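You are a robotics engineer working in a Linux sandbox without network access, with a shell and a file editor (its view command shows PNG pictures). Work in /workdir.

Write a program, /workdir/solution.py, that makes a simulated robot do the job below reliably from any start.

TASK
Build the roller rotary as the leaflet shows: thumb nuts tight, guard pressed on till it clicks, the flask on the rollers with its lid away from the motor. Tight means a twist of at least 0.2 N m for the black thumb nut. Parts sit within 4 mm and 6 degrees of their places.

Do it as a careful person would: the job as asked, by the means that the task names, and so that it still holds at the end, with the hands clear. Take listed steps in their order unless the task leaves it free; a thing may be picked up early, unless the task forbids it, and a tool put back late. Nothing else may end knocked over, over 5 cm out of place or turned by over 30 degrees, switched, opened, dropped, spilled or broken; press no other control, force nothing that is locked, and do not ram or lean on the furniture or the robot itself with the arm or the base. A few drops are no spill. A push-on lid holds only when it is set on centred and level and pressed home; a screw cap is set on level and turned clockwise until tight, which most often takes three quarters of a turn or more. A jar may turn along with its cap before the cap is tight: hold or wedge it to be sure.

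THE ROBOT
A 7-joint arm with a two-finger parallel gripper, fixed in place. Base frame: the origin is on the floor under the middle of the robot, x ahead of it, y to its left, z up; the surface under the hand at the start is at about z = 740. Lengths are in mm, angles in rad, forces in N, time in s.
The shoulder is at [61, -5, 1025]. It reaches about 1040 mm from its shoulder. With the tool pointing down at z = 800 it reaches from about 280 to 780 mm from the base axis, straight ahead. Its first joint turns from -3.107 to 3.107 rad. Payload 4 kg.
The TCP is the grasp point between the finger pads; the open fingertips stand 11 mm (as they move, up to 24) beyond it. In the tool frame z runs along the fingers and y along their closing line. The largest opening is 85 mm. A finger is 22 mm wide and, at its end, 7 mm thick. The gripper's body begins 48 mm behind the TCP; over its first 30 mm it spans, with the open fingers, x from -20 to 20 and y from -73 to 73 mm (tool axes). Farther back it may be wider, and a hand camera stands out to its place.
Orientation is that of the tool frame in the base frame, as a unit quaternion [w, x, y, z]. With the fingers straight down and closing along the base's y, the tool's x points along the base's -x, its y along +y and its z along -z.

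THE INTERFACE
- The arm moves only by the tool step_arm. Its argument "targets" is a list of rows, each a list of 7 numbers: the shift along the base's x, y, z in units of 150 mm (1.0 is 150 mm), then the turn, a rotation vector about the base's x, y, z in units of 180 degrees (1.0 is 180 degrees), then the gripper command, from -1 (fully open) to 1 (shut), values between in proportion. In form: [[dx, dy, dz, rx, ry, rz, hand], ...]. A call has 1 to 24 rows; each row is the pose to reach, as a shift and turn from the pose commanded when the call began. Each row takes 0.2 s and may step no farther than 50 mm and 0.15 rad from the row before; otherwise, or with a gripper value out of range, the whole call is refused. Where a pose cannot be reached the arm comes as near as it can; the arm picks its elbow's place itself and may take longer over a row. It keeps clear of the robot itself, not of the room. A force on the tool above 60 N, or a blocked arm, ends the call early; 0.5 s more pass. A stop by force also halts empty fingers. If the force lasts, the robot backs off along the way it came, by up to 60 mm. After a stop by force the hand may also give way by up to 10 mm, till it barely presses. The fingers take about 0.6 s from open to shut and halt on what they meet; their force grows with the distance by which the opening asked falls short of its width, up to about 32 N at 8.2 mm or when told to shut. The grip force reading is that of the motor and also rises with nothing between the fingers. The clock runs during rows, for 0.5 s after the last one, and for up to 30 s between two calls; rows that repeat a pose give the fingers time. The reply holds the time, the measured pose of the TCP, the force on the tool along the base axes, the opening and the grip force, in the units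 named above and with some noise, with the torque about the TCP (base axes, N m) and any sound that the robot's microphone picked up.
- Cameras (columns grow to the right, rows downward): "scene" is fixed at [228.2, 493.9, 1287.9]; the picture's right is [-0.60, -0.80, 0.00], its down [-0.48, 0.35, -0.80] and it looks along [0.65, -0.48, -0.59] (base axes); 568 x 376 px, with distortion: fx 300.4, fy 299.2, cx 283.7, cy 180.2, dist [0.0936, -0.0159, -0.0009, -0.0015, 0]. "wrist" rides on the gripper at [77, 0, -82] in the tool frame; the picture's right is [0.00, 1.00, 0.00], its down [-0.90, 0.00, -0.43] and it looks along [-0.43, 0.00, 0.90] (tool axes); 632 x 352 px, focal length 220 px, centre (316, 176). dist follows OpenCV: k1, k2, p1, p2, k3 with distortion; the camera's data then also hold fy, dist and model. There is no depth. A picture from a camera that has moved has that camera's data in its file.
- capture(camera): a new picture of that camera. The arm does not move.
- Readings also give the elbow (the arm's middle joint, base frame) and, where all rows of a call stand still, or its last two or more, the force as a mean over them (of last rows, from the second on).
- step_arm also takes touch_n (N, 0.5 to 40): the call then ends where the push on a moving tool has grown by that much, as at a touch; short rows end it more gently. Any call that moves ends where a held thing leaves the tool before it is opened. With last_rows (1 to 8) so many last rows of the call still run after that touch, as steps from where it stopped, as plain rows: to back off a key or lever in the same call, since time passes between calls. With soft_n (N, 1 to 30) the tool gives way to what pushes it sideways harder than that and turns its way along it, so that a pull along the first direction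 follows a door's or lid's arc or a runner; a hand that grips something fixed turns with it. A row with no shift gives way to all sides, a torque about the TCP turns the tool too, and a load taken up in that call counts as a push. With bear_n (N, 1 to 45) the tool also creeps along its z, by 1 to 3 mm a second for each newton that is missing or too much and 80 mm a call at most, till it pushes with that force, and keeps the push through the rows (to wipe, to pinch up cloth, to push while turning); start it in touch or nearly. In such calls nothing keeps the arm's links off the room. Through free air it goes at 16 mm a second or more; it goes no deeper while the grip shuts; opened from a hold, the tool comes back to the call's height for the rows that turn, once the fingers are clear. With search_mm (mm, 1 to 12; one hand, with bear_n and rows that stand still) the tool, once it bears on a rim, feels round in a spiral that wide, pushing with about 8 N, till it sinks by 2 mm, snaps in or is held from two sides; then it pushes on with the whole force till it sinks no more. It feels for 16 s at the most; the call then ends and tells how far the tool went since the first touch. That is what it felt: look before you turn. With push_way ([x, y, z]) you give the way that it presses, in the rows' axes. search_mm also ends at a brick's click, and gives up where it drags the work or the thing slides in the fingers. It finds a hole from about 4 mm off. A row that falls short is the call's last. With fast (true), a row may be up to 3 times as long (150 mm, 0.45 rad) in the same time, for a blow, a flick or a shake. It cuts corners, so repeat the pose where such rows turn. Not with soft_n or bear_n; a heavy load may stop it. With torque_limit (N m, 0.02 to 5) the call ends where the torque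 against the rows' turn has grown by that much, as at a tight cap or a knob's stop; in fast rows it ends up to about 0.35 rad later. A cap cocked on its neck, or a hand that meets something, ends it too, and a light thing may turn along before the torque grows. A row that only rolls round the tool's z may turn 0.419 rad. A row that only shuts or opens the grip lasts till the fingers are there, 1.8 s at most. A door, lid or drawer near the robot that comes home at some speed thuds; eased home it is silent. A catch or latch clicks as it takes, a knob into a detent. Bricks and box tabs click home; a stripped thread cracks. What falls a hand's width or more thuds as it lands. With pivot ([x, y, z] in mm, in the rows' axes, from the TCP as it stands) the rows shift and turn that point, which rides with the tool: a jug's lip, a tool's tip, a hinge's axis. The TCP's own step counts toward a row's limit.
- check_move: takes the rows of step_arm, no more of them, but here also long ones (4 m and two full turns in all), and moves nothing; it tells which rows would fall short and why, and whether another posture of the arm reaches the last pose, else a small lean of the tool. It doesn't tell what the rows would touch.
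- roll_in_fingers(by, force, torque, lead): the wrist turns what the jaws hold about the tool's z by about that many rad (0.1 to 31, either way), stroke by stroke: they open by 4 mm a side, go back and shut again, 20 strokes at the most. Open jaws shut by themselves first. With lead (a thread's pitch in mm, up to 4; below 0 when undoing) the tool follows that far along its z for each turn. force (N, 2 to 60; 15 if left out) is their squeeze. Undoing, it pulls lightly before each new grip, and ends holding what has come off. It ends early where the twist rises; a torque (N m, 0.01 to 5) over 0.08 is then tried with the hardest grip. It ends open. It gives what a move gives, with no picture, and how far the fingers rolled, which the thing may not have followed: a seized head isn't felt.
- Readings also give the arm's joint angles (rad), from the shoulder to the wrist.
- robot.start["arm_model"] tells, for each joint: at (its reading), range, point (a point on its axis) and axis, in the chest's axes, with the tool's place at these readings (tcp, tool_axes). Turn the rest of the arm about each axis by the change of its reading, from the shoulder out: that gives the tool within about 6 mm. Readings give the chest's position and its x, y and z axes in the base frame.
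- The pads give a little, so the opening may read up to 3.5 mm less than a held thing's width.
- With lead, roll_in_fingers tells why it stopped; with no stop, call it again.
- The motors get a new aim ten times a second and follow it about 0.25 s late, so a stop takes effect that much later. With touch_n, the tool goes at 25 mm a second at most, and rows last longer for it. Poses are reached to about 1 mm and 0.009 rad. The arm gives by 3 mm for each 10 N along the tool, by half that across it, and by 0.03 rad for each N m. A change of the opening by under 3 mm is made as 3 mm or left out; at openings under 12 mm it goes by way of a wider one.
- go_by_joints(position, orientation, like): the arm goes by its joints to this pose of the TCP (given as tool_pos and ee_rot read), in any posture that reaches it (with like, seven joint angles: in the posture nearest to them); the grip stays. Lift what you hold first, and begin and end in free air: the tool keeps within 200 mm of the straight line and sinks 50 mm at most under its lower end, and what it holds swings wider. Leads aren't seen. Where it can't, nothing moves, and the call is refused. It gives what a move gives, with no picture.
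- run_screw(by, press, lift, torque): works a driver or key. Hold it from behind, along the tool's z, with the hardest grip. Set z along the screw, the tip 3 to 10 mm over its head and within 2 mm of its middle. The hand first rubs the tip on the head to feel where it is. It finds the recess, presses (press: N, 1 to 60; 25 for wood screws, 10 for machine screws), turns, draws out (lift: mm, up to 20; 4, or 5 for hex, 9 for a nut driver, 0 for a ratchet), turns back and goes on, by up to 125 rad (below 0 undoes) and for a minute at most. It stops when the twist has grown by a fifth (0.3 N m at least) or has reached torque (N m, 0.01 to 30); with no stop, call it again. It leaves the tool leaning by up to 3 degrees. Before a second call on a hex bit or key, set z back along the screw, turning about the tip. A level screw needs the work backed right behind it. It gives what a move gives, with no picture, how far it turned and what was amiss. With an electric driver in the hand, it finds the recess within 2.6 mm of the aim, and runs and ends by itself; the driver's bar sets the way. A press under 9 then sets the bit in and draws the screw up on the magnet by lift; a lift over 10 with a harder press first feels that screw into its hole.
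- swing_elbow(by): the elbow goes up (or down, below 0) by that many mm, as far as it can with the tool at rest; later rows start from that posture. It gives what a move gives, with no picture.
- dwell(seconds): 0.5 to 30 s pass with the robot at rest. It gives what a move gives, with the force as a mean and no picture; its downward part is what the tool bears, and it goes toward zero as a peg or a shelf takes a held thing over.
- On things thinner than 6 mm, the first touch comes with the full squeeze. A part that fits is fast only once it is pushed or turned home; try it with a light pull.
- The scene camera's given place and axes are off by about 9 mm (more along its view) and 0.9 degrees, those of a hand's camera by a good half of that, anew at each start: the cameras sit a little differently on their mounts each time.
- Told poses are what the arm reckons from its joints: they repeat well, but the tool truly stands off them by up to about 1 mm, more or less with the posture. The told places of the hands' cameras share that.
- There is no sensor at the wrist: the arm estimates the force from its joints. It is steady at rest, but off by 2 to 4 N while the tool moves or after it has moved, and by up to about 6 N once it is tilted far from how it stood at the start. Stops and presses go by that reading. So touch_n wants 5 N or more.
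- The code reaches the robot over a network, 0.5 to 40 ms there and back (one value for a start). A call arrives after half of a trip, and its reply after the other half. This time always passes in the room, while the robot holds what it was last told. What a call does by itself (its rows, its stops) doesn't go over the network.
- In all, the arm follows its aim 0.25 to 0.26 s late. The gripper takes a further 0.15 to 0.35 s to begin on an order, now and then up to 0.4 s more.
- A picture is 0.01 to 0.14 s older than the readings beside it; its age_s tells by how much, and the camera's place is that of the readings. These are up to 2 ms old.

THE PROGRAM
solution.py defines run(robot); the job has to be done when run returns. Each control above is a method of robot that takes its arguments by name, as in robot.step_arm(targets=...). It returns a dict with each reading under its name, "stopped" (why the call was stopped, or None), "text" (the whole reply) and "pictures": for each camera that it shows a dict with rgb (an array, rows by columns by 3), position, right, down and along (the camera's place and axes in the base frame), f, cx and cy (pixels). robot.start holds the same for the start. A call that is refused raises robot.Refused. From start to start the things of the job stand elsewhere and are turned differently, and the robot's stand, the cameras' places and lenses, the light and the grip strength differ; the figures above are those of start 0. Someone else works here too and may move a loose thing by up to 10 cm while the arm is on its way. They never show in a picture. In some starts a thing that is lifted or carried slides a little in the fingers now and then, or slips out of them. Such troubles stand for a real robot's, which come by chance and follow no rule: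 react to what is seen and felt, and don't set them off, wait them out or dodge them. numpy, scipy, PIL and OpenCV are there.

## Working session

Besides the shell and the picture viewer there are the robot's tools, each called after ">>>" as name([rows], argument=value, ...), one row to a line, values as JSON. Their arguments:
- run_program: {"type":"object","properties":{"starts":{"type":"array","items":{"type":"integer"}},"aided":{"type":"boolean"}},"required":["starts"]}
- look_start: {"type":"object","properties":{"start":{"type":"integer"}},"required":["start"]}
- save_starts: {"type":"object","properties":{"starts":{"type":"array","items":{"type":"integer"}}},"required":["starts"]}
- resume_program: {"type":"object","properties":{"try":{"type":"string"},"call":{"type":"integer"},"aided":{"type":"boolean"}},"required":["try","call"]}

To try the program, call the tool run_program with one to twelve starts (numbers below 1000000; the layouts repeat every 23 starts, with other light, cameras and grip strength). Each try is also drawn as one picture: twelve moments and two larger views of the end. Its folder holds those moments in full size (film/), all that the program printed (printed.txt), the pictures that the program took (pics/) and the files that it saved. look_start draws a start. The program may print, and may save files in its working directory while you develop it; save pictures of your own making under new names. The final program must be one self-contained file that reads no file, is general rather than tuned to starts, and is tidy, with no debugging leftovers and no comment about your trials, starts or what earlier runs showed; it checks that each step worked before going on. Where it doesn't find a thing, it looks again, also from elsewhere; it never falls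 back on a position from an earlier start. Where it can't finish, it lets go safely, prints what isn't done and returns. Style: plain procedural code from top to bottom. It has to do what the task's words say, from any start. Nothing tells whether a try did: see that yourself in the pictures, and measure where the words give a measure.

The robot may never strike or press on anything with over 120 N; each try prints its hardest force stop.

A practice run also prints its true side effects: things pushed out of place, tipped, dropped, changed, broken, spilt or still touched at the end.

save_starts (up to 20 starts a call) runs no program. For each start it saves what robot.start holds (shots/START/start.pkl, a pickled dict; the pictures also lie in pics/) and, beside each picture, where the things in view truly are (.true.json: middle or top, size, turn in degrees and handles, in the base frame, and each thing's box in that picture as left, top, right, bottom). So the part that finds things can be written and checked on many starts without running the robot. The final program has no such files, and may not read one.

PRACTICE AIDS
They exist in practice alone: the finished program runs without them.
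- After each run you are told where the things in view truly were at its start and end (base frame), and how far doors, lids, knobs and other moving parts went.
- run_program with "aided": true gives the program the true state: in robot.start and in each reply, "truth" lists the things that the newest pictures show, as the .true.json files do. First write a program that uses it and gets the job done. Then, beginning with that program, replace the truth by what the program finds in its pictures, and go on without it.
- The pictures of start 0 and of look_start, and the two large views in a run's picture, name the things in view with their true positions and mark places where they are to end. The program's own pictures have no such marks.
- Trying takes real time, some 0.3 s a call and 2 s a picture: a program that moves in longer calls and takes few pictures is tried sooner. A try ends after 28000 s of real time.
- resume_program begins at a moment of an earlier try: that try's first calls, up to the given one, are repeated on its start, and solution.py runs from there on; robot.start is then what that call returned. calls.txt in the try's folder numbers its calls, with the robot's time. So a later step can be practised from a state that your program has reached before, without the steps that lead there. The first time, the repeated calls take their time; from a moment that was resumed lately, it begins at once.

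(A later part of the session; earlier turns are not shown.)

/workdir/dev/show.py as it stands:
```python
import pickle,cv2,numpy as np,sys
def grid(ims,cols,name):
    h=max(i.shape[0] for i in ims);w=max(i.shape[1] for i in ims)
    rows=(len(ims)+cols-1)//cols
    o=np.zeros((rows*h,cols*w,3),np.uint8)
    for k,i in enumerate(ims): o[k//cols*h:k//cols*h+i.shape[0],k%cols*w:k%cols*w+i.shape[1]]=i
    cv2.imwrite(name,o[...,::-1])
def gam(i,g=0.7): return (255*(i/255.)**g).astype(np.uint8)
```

>>> run_program(starts=[2,4], aided=true)

```text
start 2: the program ran to its end; ended at 53 s after 36 calls; force stops 0; side effects: none; picture: runs/007_start2/film.png
truly, at the start (base frame, mm): rotary base middle [658.0, -40.0, 780.0], turned -90.0 degrees; drive motor middle [682.0, -228.0, 761.0], turned 168.0 degrees; bearing block middle [448.0, -58.0, 765.0], turned -158.0 degrees; keeper bar middle [730.0, -314.0, 745.0], turned 175.0 degrees; bearing block middle [587.0, -477.0, 765.0], turned 17.0 degrees; keeper bar middle [611.0, -411.0, 745.0], turned -179.0 degrees; blue roller middle [570.0, 278.0, 755.0], turned -73.0 degrees; blue roller middle [761.0, 275.0, 765.0], turned -86.0 degrees; steel flask middle [463.0, 50.0, 767.0], turned 82.0 degrees; black thumb nut middle [781.0, -5.0, 750.0], turned -143.0 degrees; black thumb nut middle [449.0, -139.0, 750.0], turned 66.0 degrees; black thumb nut middle [574.0, 135.0, 750.0], turned -23.0 degrees; black thumb nut middle [595.0, -299.0, 750.0], turned -74.0 degrees; wheel guard middle [478.0, -236.0, 751.0], turned 89.0 degrees
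truly, at the end (base frame, mm): rotary base middle [658.0, -40.0, 780.0], turned -90.0 degrees; drive motor middle [682.0, -228.0, 761.0], turned 168.0 degrees; bearing block middle [448.0, -58.0, 765.0], turned -158.0 degrees; keeper bar middle [730.0, -314.0, 745.0], turned 175.0 degrees; bearing block middle [587.0, -477.0, 765.0], turned 17.0 degrees; keeper bar middle [611.0, -411.0, 745.0], turned -179.0 degrees; blue roller middle [570.0, 278.0, 755.0], turned -73.0 degrees; blue roller middle [761.0, 275.0, 765.0], turned -86.0 degrees; steel flask middle [463.0, 50.0, 767.0], turned 82.0 degrees; black thumb nut middle [781.0, -5.0, 750.0], turned -143.0 degrees; black thumb nut middle [449.0, -139.0, 750.0], turned 66.0 degrees; black thumb nut middle [574.0, 135.0, 750.0], turned -23.0 degrees; black thumb nut middle [595.0, -299.0, 750.0], turned -74.0 degrees; wheel guard middle [478.0, -236.0, 751.0], turned 89.0 degrees; rotary leaflet middle [929.0, -77.0, 873.0], turned -90.0 degrees; roller rest middle [766.0, 274.0, 749.0], turned -86.0 degrees
truly, parts that move: brown gift box lid flap turns from 90 (shut) to 0 (open) degrees: 0 at the start, 0 to 0 on the way, 0 at the end; brown gift box left lid wing turns from 90 (shut) to 0 (open) degrees: 0 at the start, 0 to 0 on the way, 0 at the end; brown gift box lid turns from 90 (shut) to 0 (open) degrees: 0 at the start, 0 to 0 on the way, 0 at the end

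start 4: the program ran to its end; ended at 49 s after 36 calls; force stops 0; side effects: none; picture: runs/007_start4/film.png
truly, at the start (base frame, mm): rotary base middle [707.0, 165.0, 780.0], turned -104.0 degrees; drive motor middle [537.0, -256.0, 761.0], turned -110.0 degrees; bearing block middle [405.0, -142.0, 765.0], turned 142.0 degrees; keeper bar middle [604.0, -102.0, 745.0], turned -70.0 degrees; bearing block middle [514.0, 94.0, 765.0], turned -59.0 degrees; keeper bar middle [695.0, -224.0, 745.0], turned -91.0 degrees; blue roller middle [640.0, 505.0, 765.0], turned -99.0 degrees; blue roller middle [383.0, 294.0, 755.0], turned -89.0 degrees; steel flask middle [863.0, 476.0, 767.0], turned 151.0 degrees; black thumb nut middle [578.0, 243.0, 750.0], turned 101.0 degrees; black thumb nut middle [478.0, 301.0, 750.0], turned -74.0 degrees; black thumb nut middle [733.0, 353.0, 750.0], turned -118.0 degrees; black thumb nut middle [781.0, -34.0, 750.0], turned 47.0 degrees; wheel guard middle [388.0, 88.0, 751.0], turned 91.0 degrees
truly, at the end (base frame, mm): rotary base middle [707.0, 165.0, 780.0], turned -104.0 degrees; drive motor middle [537.0, -256.0, 761.0], turned -110.0 degrees; bearing block middle [405.0, -142.0, 765.0], turned 142.0 degrees; keeper bar middle [604.0, -102.0, 745.0], turned -70.0 degrees; bearing block middle [514.0, 94.0, 765.0], turned -59.0 degrees; keeper bar middle [695.0, -224.0, 745.0], turned -91.0 degrees; blue roller middle [640.0, 505.0, 765.0], turned -99.0 degrees; blue roller middle [383.0, 294.0, 755.0], turned -89.0 degrees; steel flask middle [863.0, 476.0, 767.0], turned 151.0 degrees; black thumb nut middle [578.0, 243.0, 750.0], turned 101.0 degrees; black thumb nut middle [478.0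, 301.0, 750.0], turned -74.0 degrees; black thumb nut middle [733.0, 353.0, 750.0], turned -118.0 degrees; black thumb nut middle [781.0, -34.0, 750.0], turned 47.0 degrees; wheel guard middle [388.0, 88.0, 751.0], turned 91.0 degrees; rotary leaflet middle [922.0, 139.0, 873.0], turned -93.0 degrees; roller rest middle [706.0, 493.0, 749.0], turned -99.0 degrees
truly, parts that move: brown gift box lid flap turns from 90 (shut) to 0 (open) degrees: 0 at the start, 0 to 0 on the way, 0 at the end; brown gift box left lid wing turns from 90 (shut) to 0 (open) degrees: 0 at the start, 0 to 0 on the way, 0 at the end; brown gift box left back ear turns from 90 (shut) to 0 (open) degrees: 0 at the start, 0 to 0 on the way, 0 at the end
```

```bash
cd /workdir; cat runs/007_start4/log.txt; cd dev; python3 -c "
from show import *
v,t=pickle.load(open('../runs/007_start4/shots.pkl','rb'))
print([x for x in t if 'leaf' in x['name'] or 'rest' in x['name']])
grid([cv2.resize(p['rgb'],None,fx=.8,fy=.8,interpolation=cv2.INTER_AREA) for p,r in v[:12]],3,'a.png')"
```

```text
mv 7.5 [499.4, -480.5, 1000.3] [-0.81, 0.94, 0.08, 0.52, -0.07, 1.69, -0.72]  [-0.6, -0.5, 0.3] [0.004, -0.001, -0.003]
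mv 9.5 [570.4, -259.4, 999.9] [-0.45, 0.67, 0.05, 1.05, -0.03, 1.43, -1.07]  [0.4, 0.6, -0.1] [-0.0, -0.003, 0.006]
mv 11.4 [589.0, -40.0, 1000.4] [-0.05, 0.56, 0.04, 1.24, -0.02, 1.34, -1.47]  [-1.0, 0.0, 0.4] [-0.0, -0.003, 0.006]
mv 13.9 [590.9, 179.7, 999.4] [0.33, 0.64, 0.0, 1.1, -0.0, 1.41, -1.89]  [0.9, -0.3, -0.6] [-0.0, 0.006, -0.003]
mv 15.8 [549.3, 400.1, 1000.4] [0.69, 0.86, 0.02, 0.68, -0.02, 1.6, -2.25]  [-0.7, 0.1, 0.4] [0.001, 0.001, -0.003]
mv 22.4 [469.6, 529.7, 999.7] [0.86, 1.06, -0.4, 0.29, 0.36, 1.81, 0.6]  [-0.4, -0.3, -0.3] [0.004, 0.001, -0.001]
sw 23.8 [469.6, 529.6, 999.5] [0.89, 1.04, -0.11, 0.3, 0.09, 1.8, 0.64]  [-0.4, -0.4, -0.5] [0.004, 0.001, -0.001]
mv 25.7 [519.7, 319.7, 1000.4] [0.53, 0.65, -0.15, 1.1, 0.09, 1.41, 0.9]  [-0.3, -0.3, 0.4] [0.0, 0.003, -0.003]
mv 28.2 [500.4, 101.9, 999.6] [0.13, 0.38, -0.14, 1.54, 0.06, 1.22, 1.29]  [0.4, 1.9, -0.4] [0.0, -0.006, 0.0]
mv 30.0 [500.2, -120.9, 1000.2] [-0.28, 0.39, -0.02, 1.52, 0.0, 1.23, 1.84]  [0.2, -0.9, 0.2] [0.003, -0.0, 0.0]
mv 31.7 [499.0, -340.0, 1000.5] [-0.64, 0.62, 0.03, 1.13, -0.01, 1.39, 2.24]  [-1.0, 0.0, 0.5] [-0.004, 0.001, 0.001]
mv 35.0 [707.6, 140.5, 909.6] [0.21, 0.99, -0.01, 0.7, 0.0, 1.46, 1.36]  [0.6, 0.5, -0.4] [-0.001, 0.004, 0.001]
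mv 38.4 [682.1, 164.4, 910.3] [0.37, 0.92, 0.31, 0.85, -0.25, 1.39, -0.14]  [0.1, -0.6, 0.3] [-0.002, -0.002, -0.004]
mv 41.8 [707.0, 190.4, 909.6] [0.43, 1.05, 0.56, 0.63, -0.48, 1.54, -1.69]  [0.0, 0.4, -0.4] [0.003, -0.0, 0.0]
sw 42.8 [707.1, 190.1, 909.6] [0.4, 1.04, 0.46, 0.62, -0.39, 1.53, -1.72]  [0.1, 0.1, -0.4] [0.001, 0.001, 0.001]
mv 45.4 [725.6, 181.8, 915.4] [0.58, 0.89, 0.65, 1.04, -0.5, 1.09, -2.45]  [0.1, 0.7, 0.4] [-0.001, 0.001, -0.002]
sw 46.8 [725.7, 181.6, 915.2] [0.44, 0.85, 0.32, 1.04, -0.2, 1.03, -2.62]  [0.2, 0.5, 0.2] [-0.001, 0.001, -0.001]
fix 47.6 [725.5, 181.6, 915.0] [0.44, 0.85, 0.32, 1.04, -0.2, 1.03, -2.62]  [0.0, 0.5, 0.0] [-0.001, 0.001, -0.001]
fix 48.3 [725.5, 180.4, 914.9] [0.44, 0.84, 0.32, 1.04, -0.2, 1.03, -2.61]  [0.0, -0.7, -0.1] [-0.001, 0.001, -0.001]
fix 49.0 [725.4, 181.9, 914.8] [0.44, 0.85, 0.32, 1.04, -0.2, 1.03, -2.62]  [-0.1, 0.8, -0.2] [-0.001, 0.001, -0.001]
[{'name': 'rotary leaflet', 'centre': [922.0, 139.0, 873.0], 'size': [420.0, 193.0, 265.0], 'yaw': -93.0, 'tilt': 0, 'foot_top_z': [740.0, 1005.0]}, {'name': 'roller rest', 'centre': [706.0, 493.0, 749.0], 'size': [110.0, 190.0, 19.0], 'yaw': -99.0, 'tilt': 0, 'foot_top_z': [740.0, 759.0]}]
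```

View /workdir/dev/a.png

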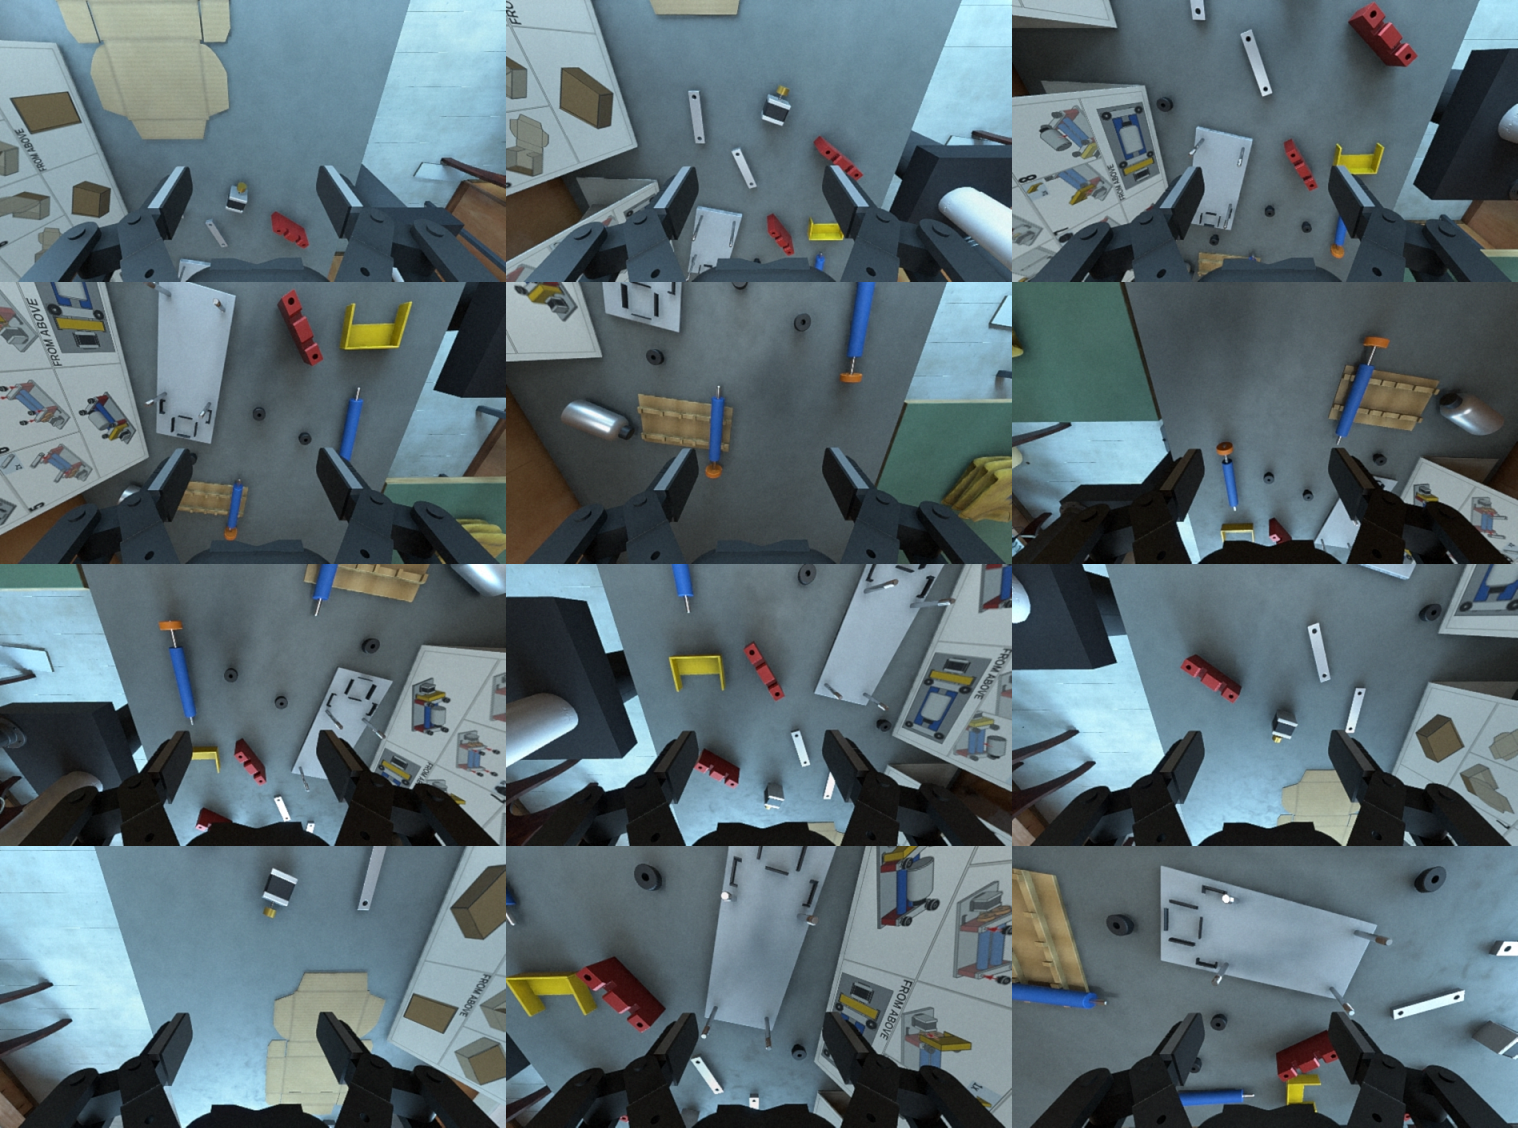

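```bash
cd /workdir && ls -la . src dev runs && wc -l src/*.py && cat solution.py
```

```text
.:
total 36
drwxr-xr-x  8 agent agent 4096 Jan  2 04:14 .
drwxr-xr-x 22 root  root  4096 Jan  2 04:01 ..
drwxr-xr-x  2 agent agent 4096 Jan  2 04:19 dev
drwxr-xr-x  2 agent agent 4096 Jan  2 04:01 pics
drwxr-xr-x  8 agent agent 4096 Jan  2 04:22 runs
drwxr-xr-x 25 agent agent 4096 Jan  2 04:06 shots
-rw-r--r--  1 agent agent 1670 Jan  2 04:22 solution.py
drwxr-xr-x  2 agent agent 4096 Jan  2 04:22 src
drwxr-xr-x  3 agent agent 4096 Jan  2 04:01 start0

dev:
total 34272
drwxr-xr-x 2 agent agent     4096 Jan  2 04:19 .
drwxr-xr-x 8 agent agent     4096 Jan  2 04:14 ..
-rw-r--r-- 1 agent agent  2560016 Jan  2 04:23 a.png
-rw-r--r-- 1 agent agent  1515906 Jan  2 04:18 b.png
-rw-r--r-- 1 agent agent     1763 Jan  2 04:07 base.py
-rw-r--r-- 1 agent agent      762 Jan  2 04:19 cal0.pkl
-rw-r--r-- 1 agent agent      449 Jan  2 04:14 kin.py
-rw-r--r-- 1 agent agent  2494345 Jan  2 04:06 m0.png
-rw-r--r-- 1 agent agent  2502707 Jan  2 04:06 m1.png
-rw-r--r-- 1 agent agent     1240 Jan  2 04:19 m1.py
-rw-r--r-- 1 agent agent      763 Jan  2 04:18 m2.py
-rw-r--r-- 1 agent agent     4837 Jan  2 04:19 m3.py
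-rw-r--r-- 1 agent agent     2033 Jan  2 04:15 meas.py
-rw-r--r-- 1 agent agent      476 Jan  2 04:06 mont.py
-rw-r--r-- 1 agent agent      674 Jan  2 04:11 rect.py
-rw-r--r-- 1 agent agent 15383106 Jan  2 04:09 shots0.pkl
-rw-r--r-- 1 agent agent 10566836 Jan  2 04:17 shots1.pkl
-rw-r--r-- 1 agent agent      391 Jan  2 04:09 show.py
-rw-r--r-- 1 agent agent      786 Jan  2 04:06 tab.py

runs:
total 32
drwxr-xr-x 8 agent agent 4096 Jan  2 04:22 .
drwxr-xr-x 8 agent agent 4096 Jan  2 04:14 ..
drwxr-xr-x 3 agent agent 4096 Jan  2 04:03 002_start1
drwxr-xr-x 4 agent agent 4096 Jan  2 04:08 004_start0
drwxr-xr-x 4 agent agent 4096 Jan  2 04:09 005_start0
drwxr-xr-x 4 agent agent 4096 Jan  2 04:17 006_start0
drwxr-xr-x 4 agent agent 4096 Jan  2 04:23 007_start2
drwxr-xr-x 4 agent agent 4096 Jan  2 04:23 007_start4

src:
total 32
drwxr-xr-x 2 agent agent 4096 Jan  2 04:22 .
drwxr-xr-x 8 agent agent 4096 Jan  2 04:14 ..
-rw-r--r-- 1 agent agent 7058 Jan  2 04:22 a_geom.py
-rw-r--r-- 1 agent agent 3838 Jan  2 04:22 b_parts.py
-rw-r--r-- 1 agent agent 4900 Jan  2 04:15 c_vision.py
-rw-r--r-- 1 agent agent 4076 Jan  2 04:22 d_arm.py
  168 src/a_geom.py
   69 src/b_parts.py
   89 src/c_vision.py
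   90 src/d_arm.py
  416 total
for f in ('a_geom','b_parts','c_vision','d_arm'): exec(open(f'/workdir/src/{f}.py').read())
import pickle,time
np.set_printoptions(suppress=True,precision=3,linewidth=160)
def run(robot):
    now.robot=robot; now.grip=-1.; note(robot.start); out=[]; truth={}; log=open('log.txt','w')
    def tr(r):
        t=r.get('truth',[]); t=t['things'] if isinstance(t,dict) else t
        for x in t: truth[(x['name'],tuple(x['centre']))]=x
    tr(robot.start)
    def pr(tag,T):
        r=now.reply
        print(tag,r['t'],r['tool_pos'],np.round(r['joint angles'],2).tolist(),r['stopped'] or '',(now.tool-T)[:3,3].round(1).tolist(),turn_between(T,now.tool).round(3).tolist(),file=log)
    def shot(T):
        send(swing(now.tool,T,45)+[T]); pr('mv',T)
        if abs(now.reply['joint angles'][2])>.4: note(robot.swing_elbow(by=200)); pr('sw',T)
        c=robot.capture(camera='wrist'); tr(c); out.append((c['pictures']['wrist'],{k:v for k,v in now.reply.items() if k not in('pictures','truth')}))
    by_joints(upright((480,-150,1030),90*DEG))
    for x,y in [(500,-480),(570,-260),(590,-40),(590,180),(550,400)]: shot(drawn_in(upright((x,y,1000),90*DEG)))
    for x,y in [(470,530),(520,320),(500,100),(500,-120),(500,-340)]: shot(drawn_in(upright((x,y,1000),270*DEG)))
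    b=[t for t in truth.values() if t['name']=='rotary base'][0]['centre']
    for spin,lean in [(270,0),(180,0),(90,0),(40,15)]:
        T=upright((b[0],b[1],910),spin*DEG,-Y*lean*DEG); T=drawn_in(T@pose((-25,0,0)))
        if posture(T) is None: print('skip',spin); continue
        shot(T)
    for k in range(3): send([T]); pr('fix',T)
    pickle.dump((out,list(truth.values())),open('shots.pkl','wb'))
```

```bash
cd /workdir && cat src/a_geom.py src/b_parts.py
```

```text
import itertools
from types import SimpleNamespace

import cv2
import numpy as np
from scipy.spatial.transform import Rotation

X, Y, Z = np.eye(3)
DEG = np.pi / 180


class Trouble(Exception):
    """A step did not work out; the message tells what was seen or felt."""


# ---------------------------------------------------------------- poses (4 x 4, mm)

def pose(xyz=(0, 0, 0), turn=(0, 0, 0)):
    """A pose from a place and a rotation vector or matrix."""
    out = np.eye(4)
    turn = np.asarray(turn, float)
    out[:3, :3] = turn if turn.ndim == 2 else cv2.Rodrigues(turn)[0]
    out[:3, 3] = xyz
    return out


def inverse(frame):
    return pose(-frame[:3, :3].T @ frame[:3, 3], frame[:3, :3].T)


def apply(frame, points):
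    return np.asarray(points, float) @ frame[:3, :3].T + frame[:3, 3]


def shifted(frame, by):
    return pose(by) @ frame


def unit(vectors):
    return vectors / np.maximum(np.linalg.norm(vectors, axis=-1, keepdims=True), 1e-9)


def turn_between(start, end):
    return Rotation.from_matrix(end[:3, :3] @ start[:3, :3].T).as_rotvec()


def distance(a, b):
    return float(np.linalg.norm(a[:3, 3] - b[:3, 3]))


def heading(frame):
    return float(np.arctan2(frame[1, 0], frame[0, 0]))


def wrap(angle):
    return (angle + np.pi) % (2 * np.pi) - np.pi


# ---------------------------------------------------------------- shapes made of convex solids

def loft(ring_a, ring_b, colour):
    """The convex solid between two rings of corners: its faces, and the edges between them."""
    a, b = np.array(ring_a, float), np.array(ring_b, float)
    n = len(a)
    middle = (a.mean(0) + b.mean(0)) / 2
    faces = [np.array([a[i], a[(i + 1) % n], b[(i + 1) % n], b[i]]) for i in range(n)] + [a, b]
    normals = unit(np.array([np.cross(f[1] - f[0], f[2] - f[1]) for f in faces]))
    normals *= np.sign([m @ (f[0] - middle) for m, f in zip(normals, faces)])[:, None]
    planes = np.c_[normals, [-m @ f[0] for m, f in zip(normals, faces)]]
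    edges = []
    for i in range(n):
        edges += [(a[i], b[i], i - 1 if i else n - 1, i), (a[i], a[(i + 1) % n], i, n), (b[i], b[(i + 1) % n], i, n + 1)]
    return SimpleNamespace(planes=planes, faces=faces, edges=edges, colour=colour, corners=np.vstack([a, b]))


def prism(axis, outline, low, high, colour):
    """An outline in the two other axes, drawn out along one axis."""
    return loft(np.insert(np.array(outline, float), axis, low, 1), np.insert(np.array(outline, float), axis, high, 1), colour)


def box(xs, ys, zs, colour):
    return prism(2, [(xs[0], ys[0]), (xs[1], ys[0]), (xs[1], ys[1]), (xs[0], ys[1])], *zs, colour)


def rod(axis, span, radii, colour, at=(0, 0), sides=24):
    """A cylinder or cut cone along one axis."""
    angles = np.arange(sides) * 2 * np.pi / sides
    circle = np.c_[np.cos(angles), np.sin(angles)] * (2 / (1 + np.cos(np.pi / sides)))
    rings = [np.insert(circle * r + at, axis, s, 1) for s, r in zip(span, np.broadcast_to(radii, 2))]
    return loft(*rings, colour)


def depth_in(solid, points):
    """How far points lie inside a solid; below 0 outside."""
    return -(points @ solid.planes[:, :3].T + solid.planes[:, 3]).max(1)


def hull(solids):
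    """A body that is good for telling what it hides or touches."""
    corners = np.vstack([s.corners for s in solids])
    return SimpleNamespace(solids=solids, corners=corners, radius=np.linalg.norm(corners, axis=1).max(),
                           planes=np.vstack([s.planes for s in solids]),
                           firsts=np.cumsum([0] + [len(s.planes) for s in solids[:-1]]))


def shape(solids, holes=(), pitch=3.0):
    """Sample a body's edges and skin. A hole is (axis, place along it, centre, radius, side it opens to)."""
    edges, skin, colours = [], [], []
    for solid in solids:
        rows, patches = [], []
        for a, b, i, j in solid.edges:
            count = max(1, round(np.linalg.norm(b - a) / pitch))
            rest = np.r_[unit(b - a), solid.planes[i, :3], solid.planes[j, :3]]
            rows += [np.r_[a + (b - a) * (k + 0.5) / count, rest] for k in range(count)]
        for face, plane in zip(solid.faces, solid.planes):
            if len(face) == 4:
                u, v = [(np.arange(n) + 0.5) / n for n in
                        (max(1, round(np.linalg.norm(face[k] - face[0]) / (1.5 * pitch))) for k in (1, 3))]
                u, v = [g.reshape(-1, 1) for g in np.meshgrid(u, v)]
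                points = (face[0] * (1 - u) + face[1] * u) * (1 - v) + (face[3] * (1 - u) + face[2] * u) * v
            else:
                points = np.vstack([face.mean(0) + (face[::2] - face.mean(0)) * k for k in (0.45, 0.8)])
            patches.append(np.c_[points, np.tile(plane[:3], (len(points), 1))])
        rows, patches = np.array(rows), np.vstack(patches)
        for other in solids:
            if other is not solid:
                seam = -0.05 if other.colour == solid.colour else 0.05
                rows = rows[depth_in(other, rows[:, :3]) < seam]
                patches = patches[depth_in(other, patches[:, :3]) < -0.05]
        edges.append(rows)
        skin.append(patches)
        colours += [solid.colour] * len(patches)
    skin, colours = np.vstack(skin), np.array(colours)
    for axis, level, centre, radius, side in holes:
        angles = np.arange(16) * np.pi / 8
        circle = np.c_[np.cos(angles), np.sin(angles)]
        normal = np.tile(np.eye(3)[axis] * side, (16, 1))
        edges.append(np.c_[np.insert(circle * radius + centre, axis, level, 1),
                           np.insert(circle[:, ::-1] * (-1, 1), axis, 0, 1), normal, normal * 0.5])
        keep = np.linalg.norm(skin[:, :3] - np.insert(np.array(centre, float), axis, level), axis=1) > radius + 1
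        skin, colours = skin[keep], colours[keep]
    edges = np.vstack(edges)
    body = hull(solids)
    body.points, body.tangents, body.left, body.right = np.split(edges, 4, axis=1)
    body.crease = (body.left * body.right).sum(1) < 0.8
    body.skin, body.skin_normals, body.colours = skin[:, :3], skin[:, 3:], colours
    body.cloud = np.vstack([body.corners, body.points[::2], body.skin[::2]])
    return body


def hidden(points, eye, body, grow=-0.25):
    """Which points the body hides from the eye, all in the body's axes."""
    if not len(points):
        return np.zeros(0, bool)
    a = points @ body.planes[:, :3].T + body.planes[:, 3] - grow
    b = body.planes[:, :3] @ eye + body.planes[:, 3] - grow
    cross = a / np.where(np.abs(a - b) < 1e-9, 1e-9, a - b)
    enter = np.maximum.reduceat(np.where(a > 0, np.where(b > 0, 2, cross), 0), body.firsts, axis=1)
    leave = np.minimum.reduceat(np.where((a <= 0) & (b > 0), cross, 1), body.firsts, axis=1)
    return (enter < leave).any(1)


def inside(points, body, margin=0.0):
    """Which points, in the body's axes, lie in the body or within the margin of it."""
    if not len(points):
        return np.zeros(0, bool)
    gaps = np.maximum.reduceat(points @ body.planes[:, :3].T + body.planes[:, 3], body.firsts, axis=1)
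    return gaps.min(1) < margin
# ---------------------------------------------------------------- the parts

PLATE_TOP, STUD_TOP, STUD_XS, STUD_Y = 10.0, 80.0, (-47.4, 116.7), 43.0
POCKET_X, CLIP_X, ROLLER_Y, ROLLER_Z = -109.5, -74.4, 21.0, 50.6
BOTH = (-1, 1)


def base_shape():
    solids = [box((-140, 140), (-59, 59), (0, PLATE_TOP), "grey")]
    for s in BOTH:
        solids += [box((POCKET_X - 16, POCKET_X + 16), (s * 22, s * 25.3), (10, 19), "dark"),
                   box((POCKET_X + s * 20.7, POCKET_X + s * 23.7), (-14, 14), (10, 19), "dark"),
                   box((CLIP_X - 11, CLIP_X + 11), (s * 47.2, s * 50.4), (10, 18), "dark")]
        solids += [box((CLIP_X + t * 12.1, CLIP_X + t * 14.3), (s * 41.6, s * 50.4), (10, 18.4), "dark") for t in BOTH]
        for x in STUD_XS:
            solids += [rod(2, (10, 77), 3.8, "steel", (x, s * STUD_Y), 12),
                       rod(2, (77, STUD_TOP), (3.8, 3), "steel", (x, s * STUD_Y), 12)]
    return shape(solids, pitch=4.0)


def block_shape():
    solids = [box((-54, 54), (-10, 10), (0, 36.6), "red"),
              prism(1, [(-16.4, 36.6), (16.4, 36.6), (16.4, 47), (13.5, 50), (-13.5, 50), (-16.4, 47)], -10, 10, "red")]
    solids += [prism(1, [(s * 25.6, 36.6), (s * 54, 36.6), (s * 54, 50), (s * 28.5, 50), (s * 25.6, 47)], -10, 10, "red")
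               for s in BOTH]
    return shape(solids, [(2, z, (s * STUD_Y, 0), 4.4, side) for s in BOTH for z, side in ((0, -1), (50, 1))])


def motor_shape():
    core = [(-20.8, -17), (-17, -20.8), (17, -20.8), (20.8, -17), (20.8, 17), (17, 20.8), (-17, 20.8), (-20.8, 17)]
    return shape([box((s * 12.5, s * 19.5), (-20.7, 20.7), (-20.7, 20.7), "grey") for s in BOTH] +
                 [prism(0, core, -12.5, 12.5, "dark"), rod(0, (19.5, 31.6), 2.3, "steel", sides=8),
                  rod(0, (31.6, 43.7), 10.2, "brass")])


def hand_shape(opening):
    """The gripper, its camera and the wrist, in the tool's axes."""
    half, tip = opening / 2, fingertip(opening)
    solids = []
    for s in BOTH:
        links = [(half - 1, tip - 37), (half + 32, tip - 37), (76, -65), (76, -95), (5, -95), (min(half - 2, 12), -55)]
        solids += [box((-11, 11), (s * half, s * (half + 7.5)), (tip - 38, tip), "dark"),
                   box((-11, 11), (s * (half + 7.5), s * (half + 12)), (tip - 38, tip - 9), "dark"),
                   prism(0, [(s * y, z) for y, z in links], -20, 20, "dark")]
    solids += [box((-20, 20), (-40, 40), (-90, -48), "dark"), rod(2, (-360, -86), 45, "dark", sides=8),
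               box((35, 103), (-15, 15), (-120, -73), "dark"), box((-63, -30), (-19, 19), (-118, -68), "dark"),
               box((30, 88), (-46, 46), (-170, -132), "dark")]
    return hull(solids)


def fingertip(opening):
    """How far the fingertips stand beyond the TCP."""
    return float(np.sqrt(57.15 ** 2 - (opening / 2 - 5.4) ** 2) - 32.7)


SHAPES = {
    "base": base_shape(),
    "motor": motor_shape(),
    "block": block_shape(),
    "roller": shape([rod(0, (-100.6, -90.6), 18, "orange"), rod(0, (-90.6, 103.5), 4, "steel", sides=12),
                     rod(0, (-59.6, 79.4), 11.8, "blue")]),
    "bar": shape([box((-53.8, 53.8), (-9.9, 9.9), (-5, 5), "grey")],
                 [(2, 5 * side, (s * STUD_Y, 0), 4.4, side) for s in BOTH for side in BOTH]),
    "nut": shape([rod(2, (0, 8.8), 8, "dark"), rod(2, (8.8, 20.3), 13, "dark")], [(2, 20.5, (0, 0), 3.9, 1), (2, 0, (0, 0), 3.9, -1)]),
    "guard": shape([box((-11, 11), (-45.8, 45.8), (63, 66), "yellow"), box((-11, -8.3), (-42, 42), (28, 63), "yellow")] +
                   [box((-11, 11), (s * 42, s * 45.8), (0.5, 63), "yellow") for s in BOTH]),
    "flask": shape([rod(0, (-54, -51), (24, 27), "steel"), rod(0, (-51, 27), 27, "steel"), rod(0, (27, 35), (27, 22), "steel"),
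                    rod(0, (35, 39), (22, 14), "steel"), rod(0, (39, 54), 14, "dark")]),
}
```

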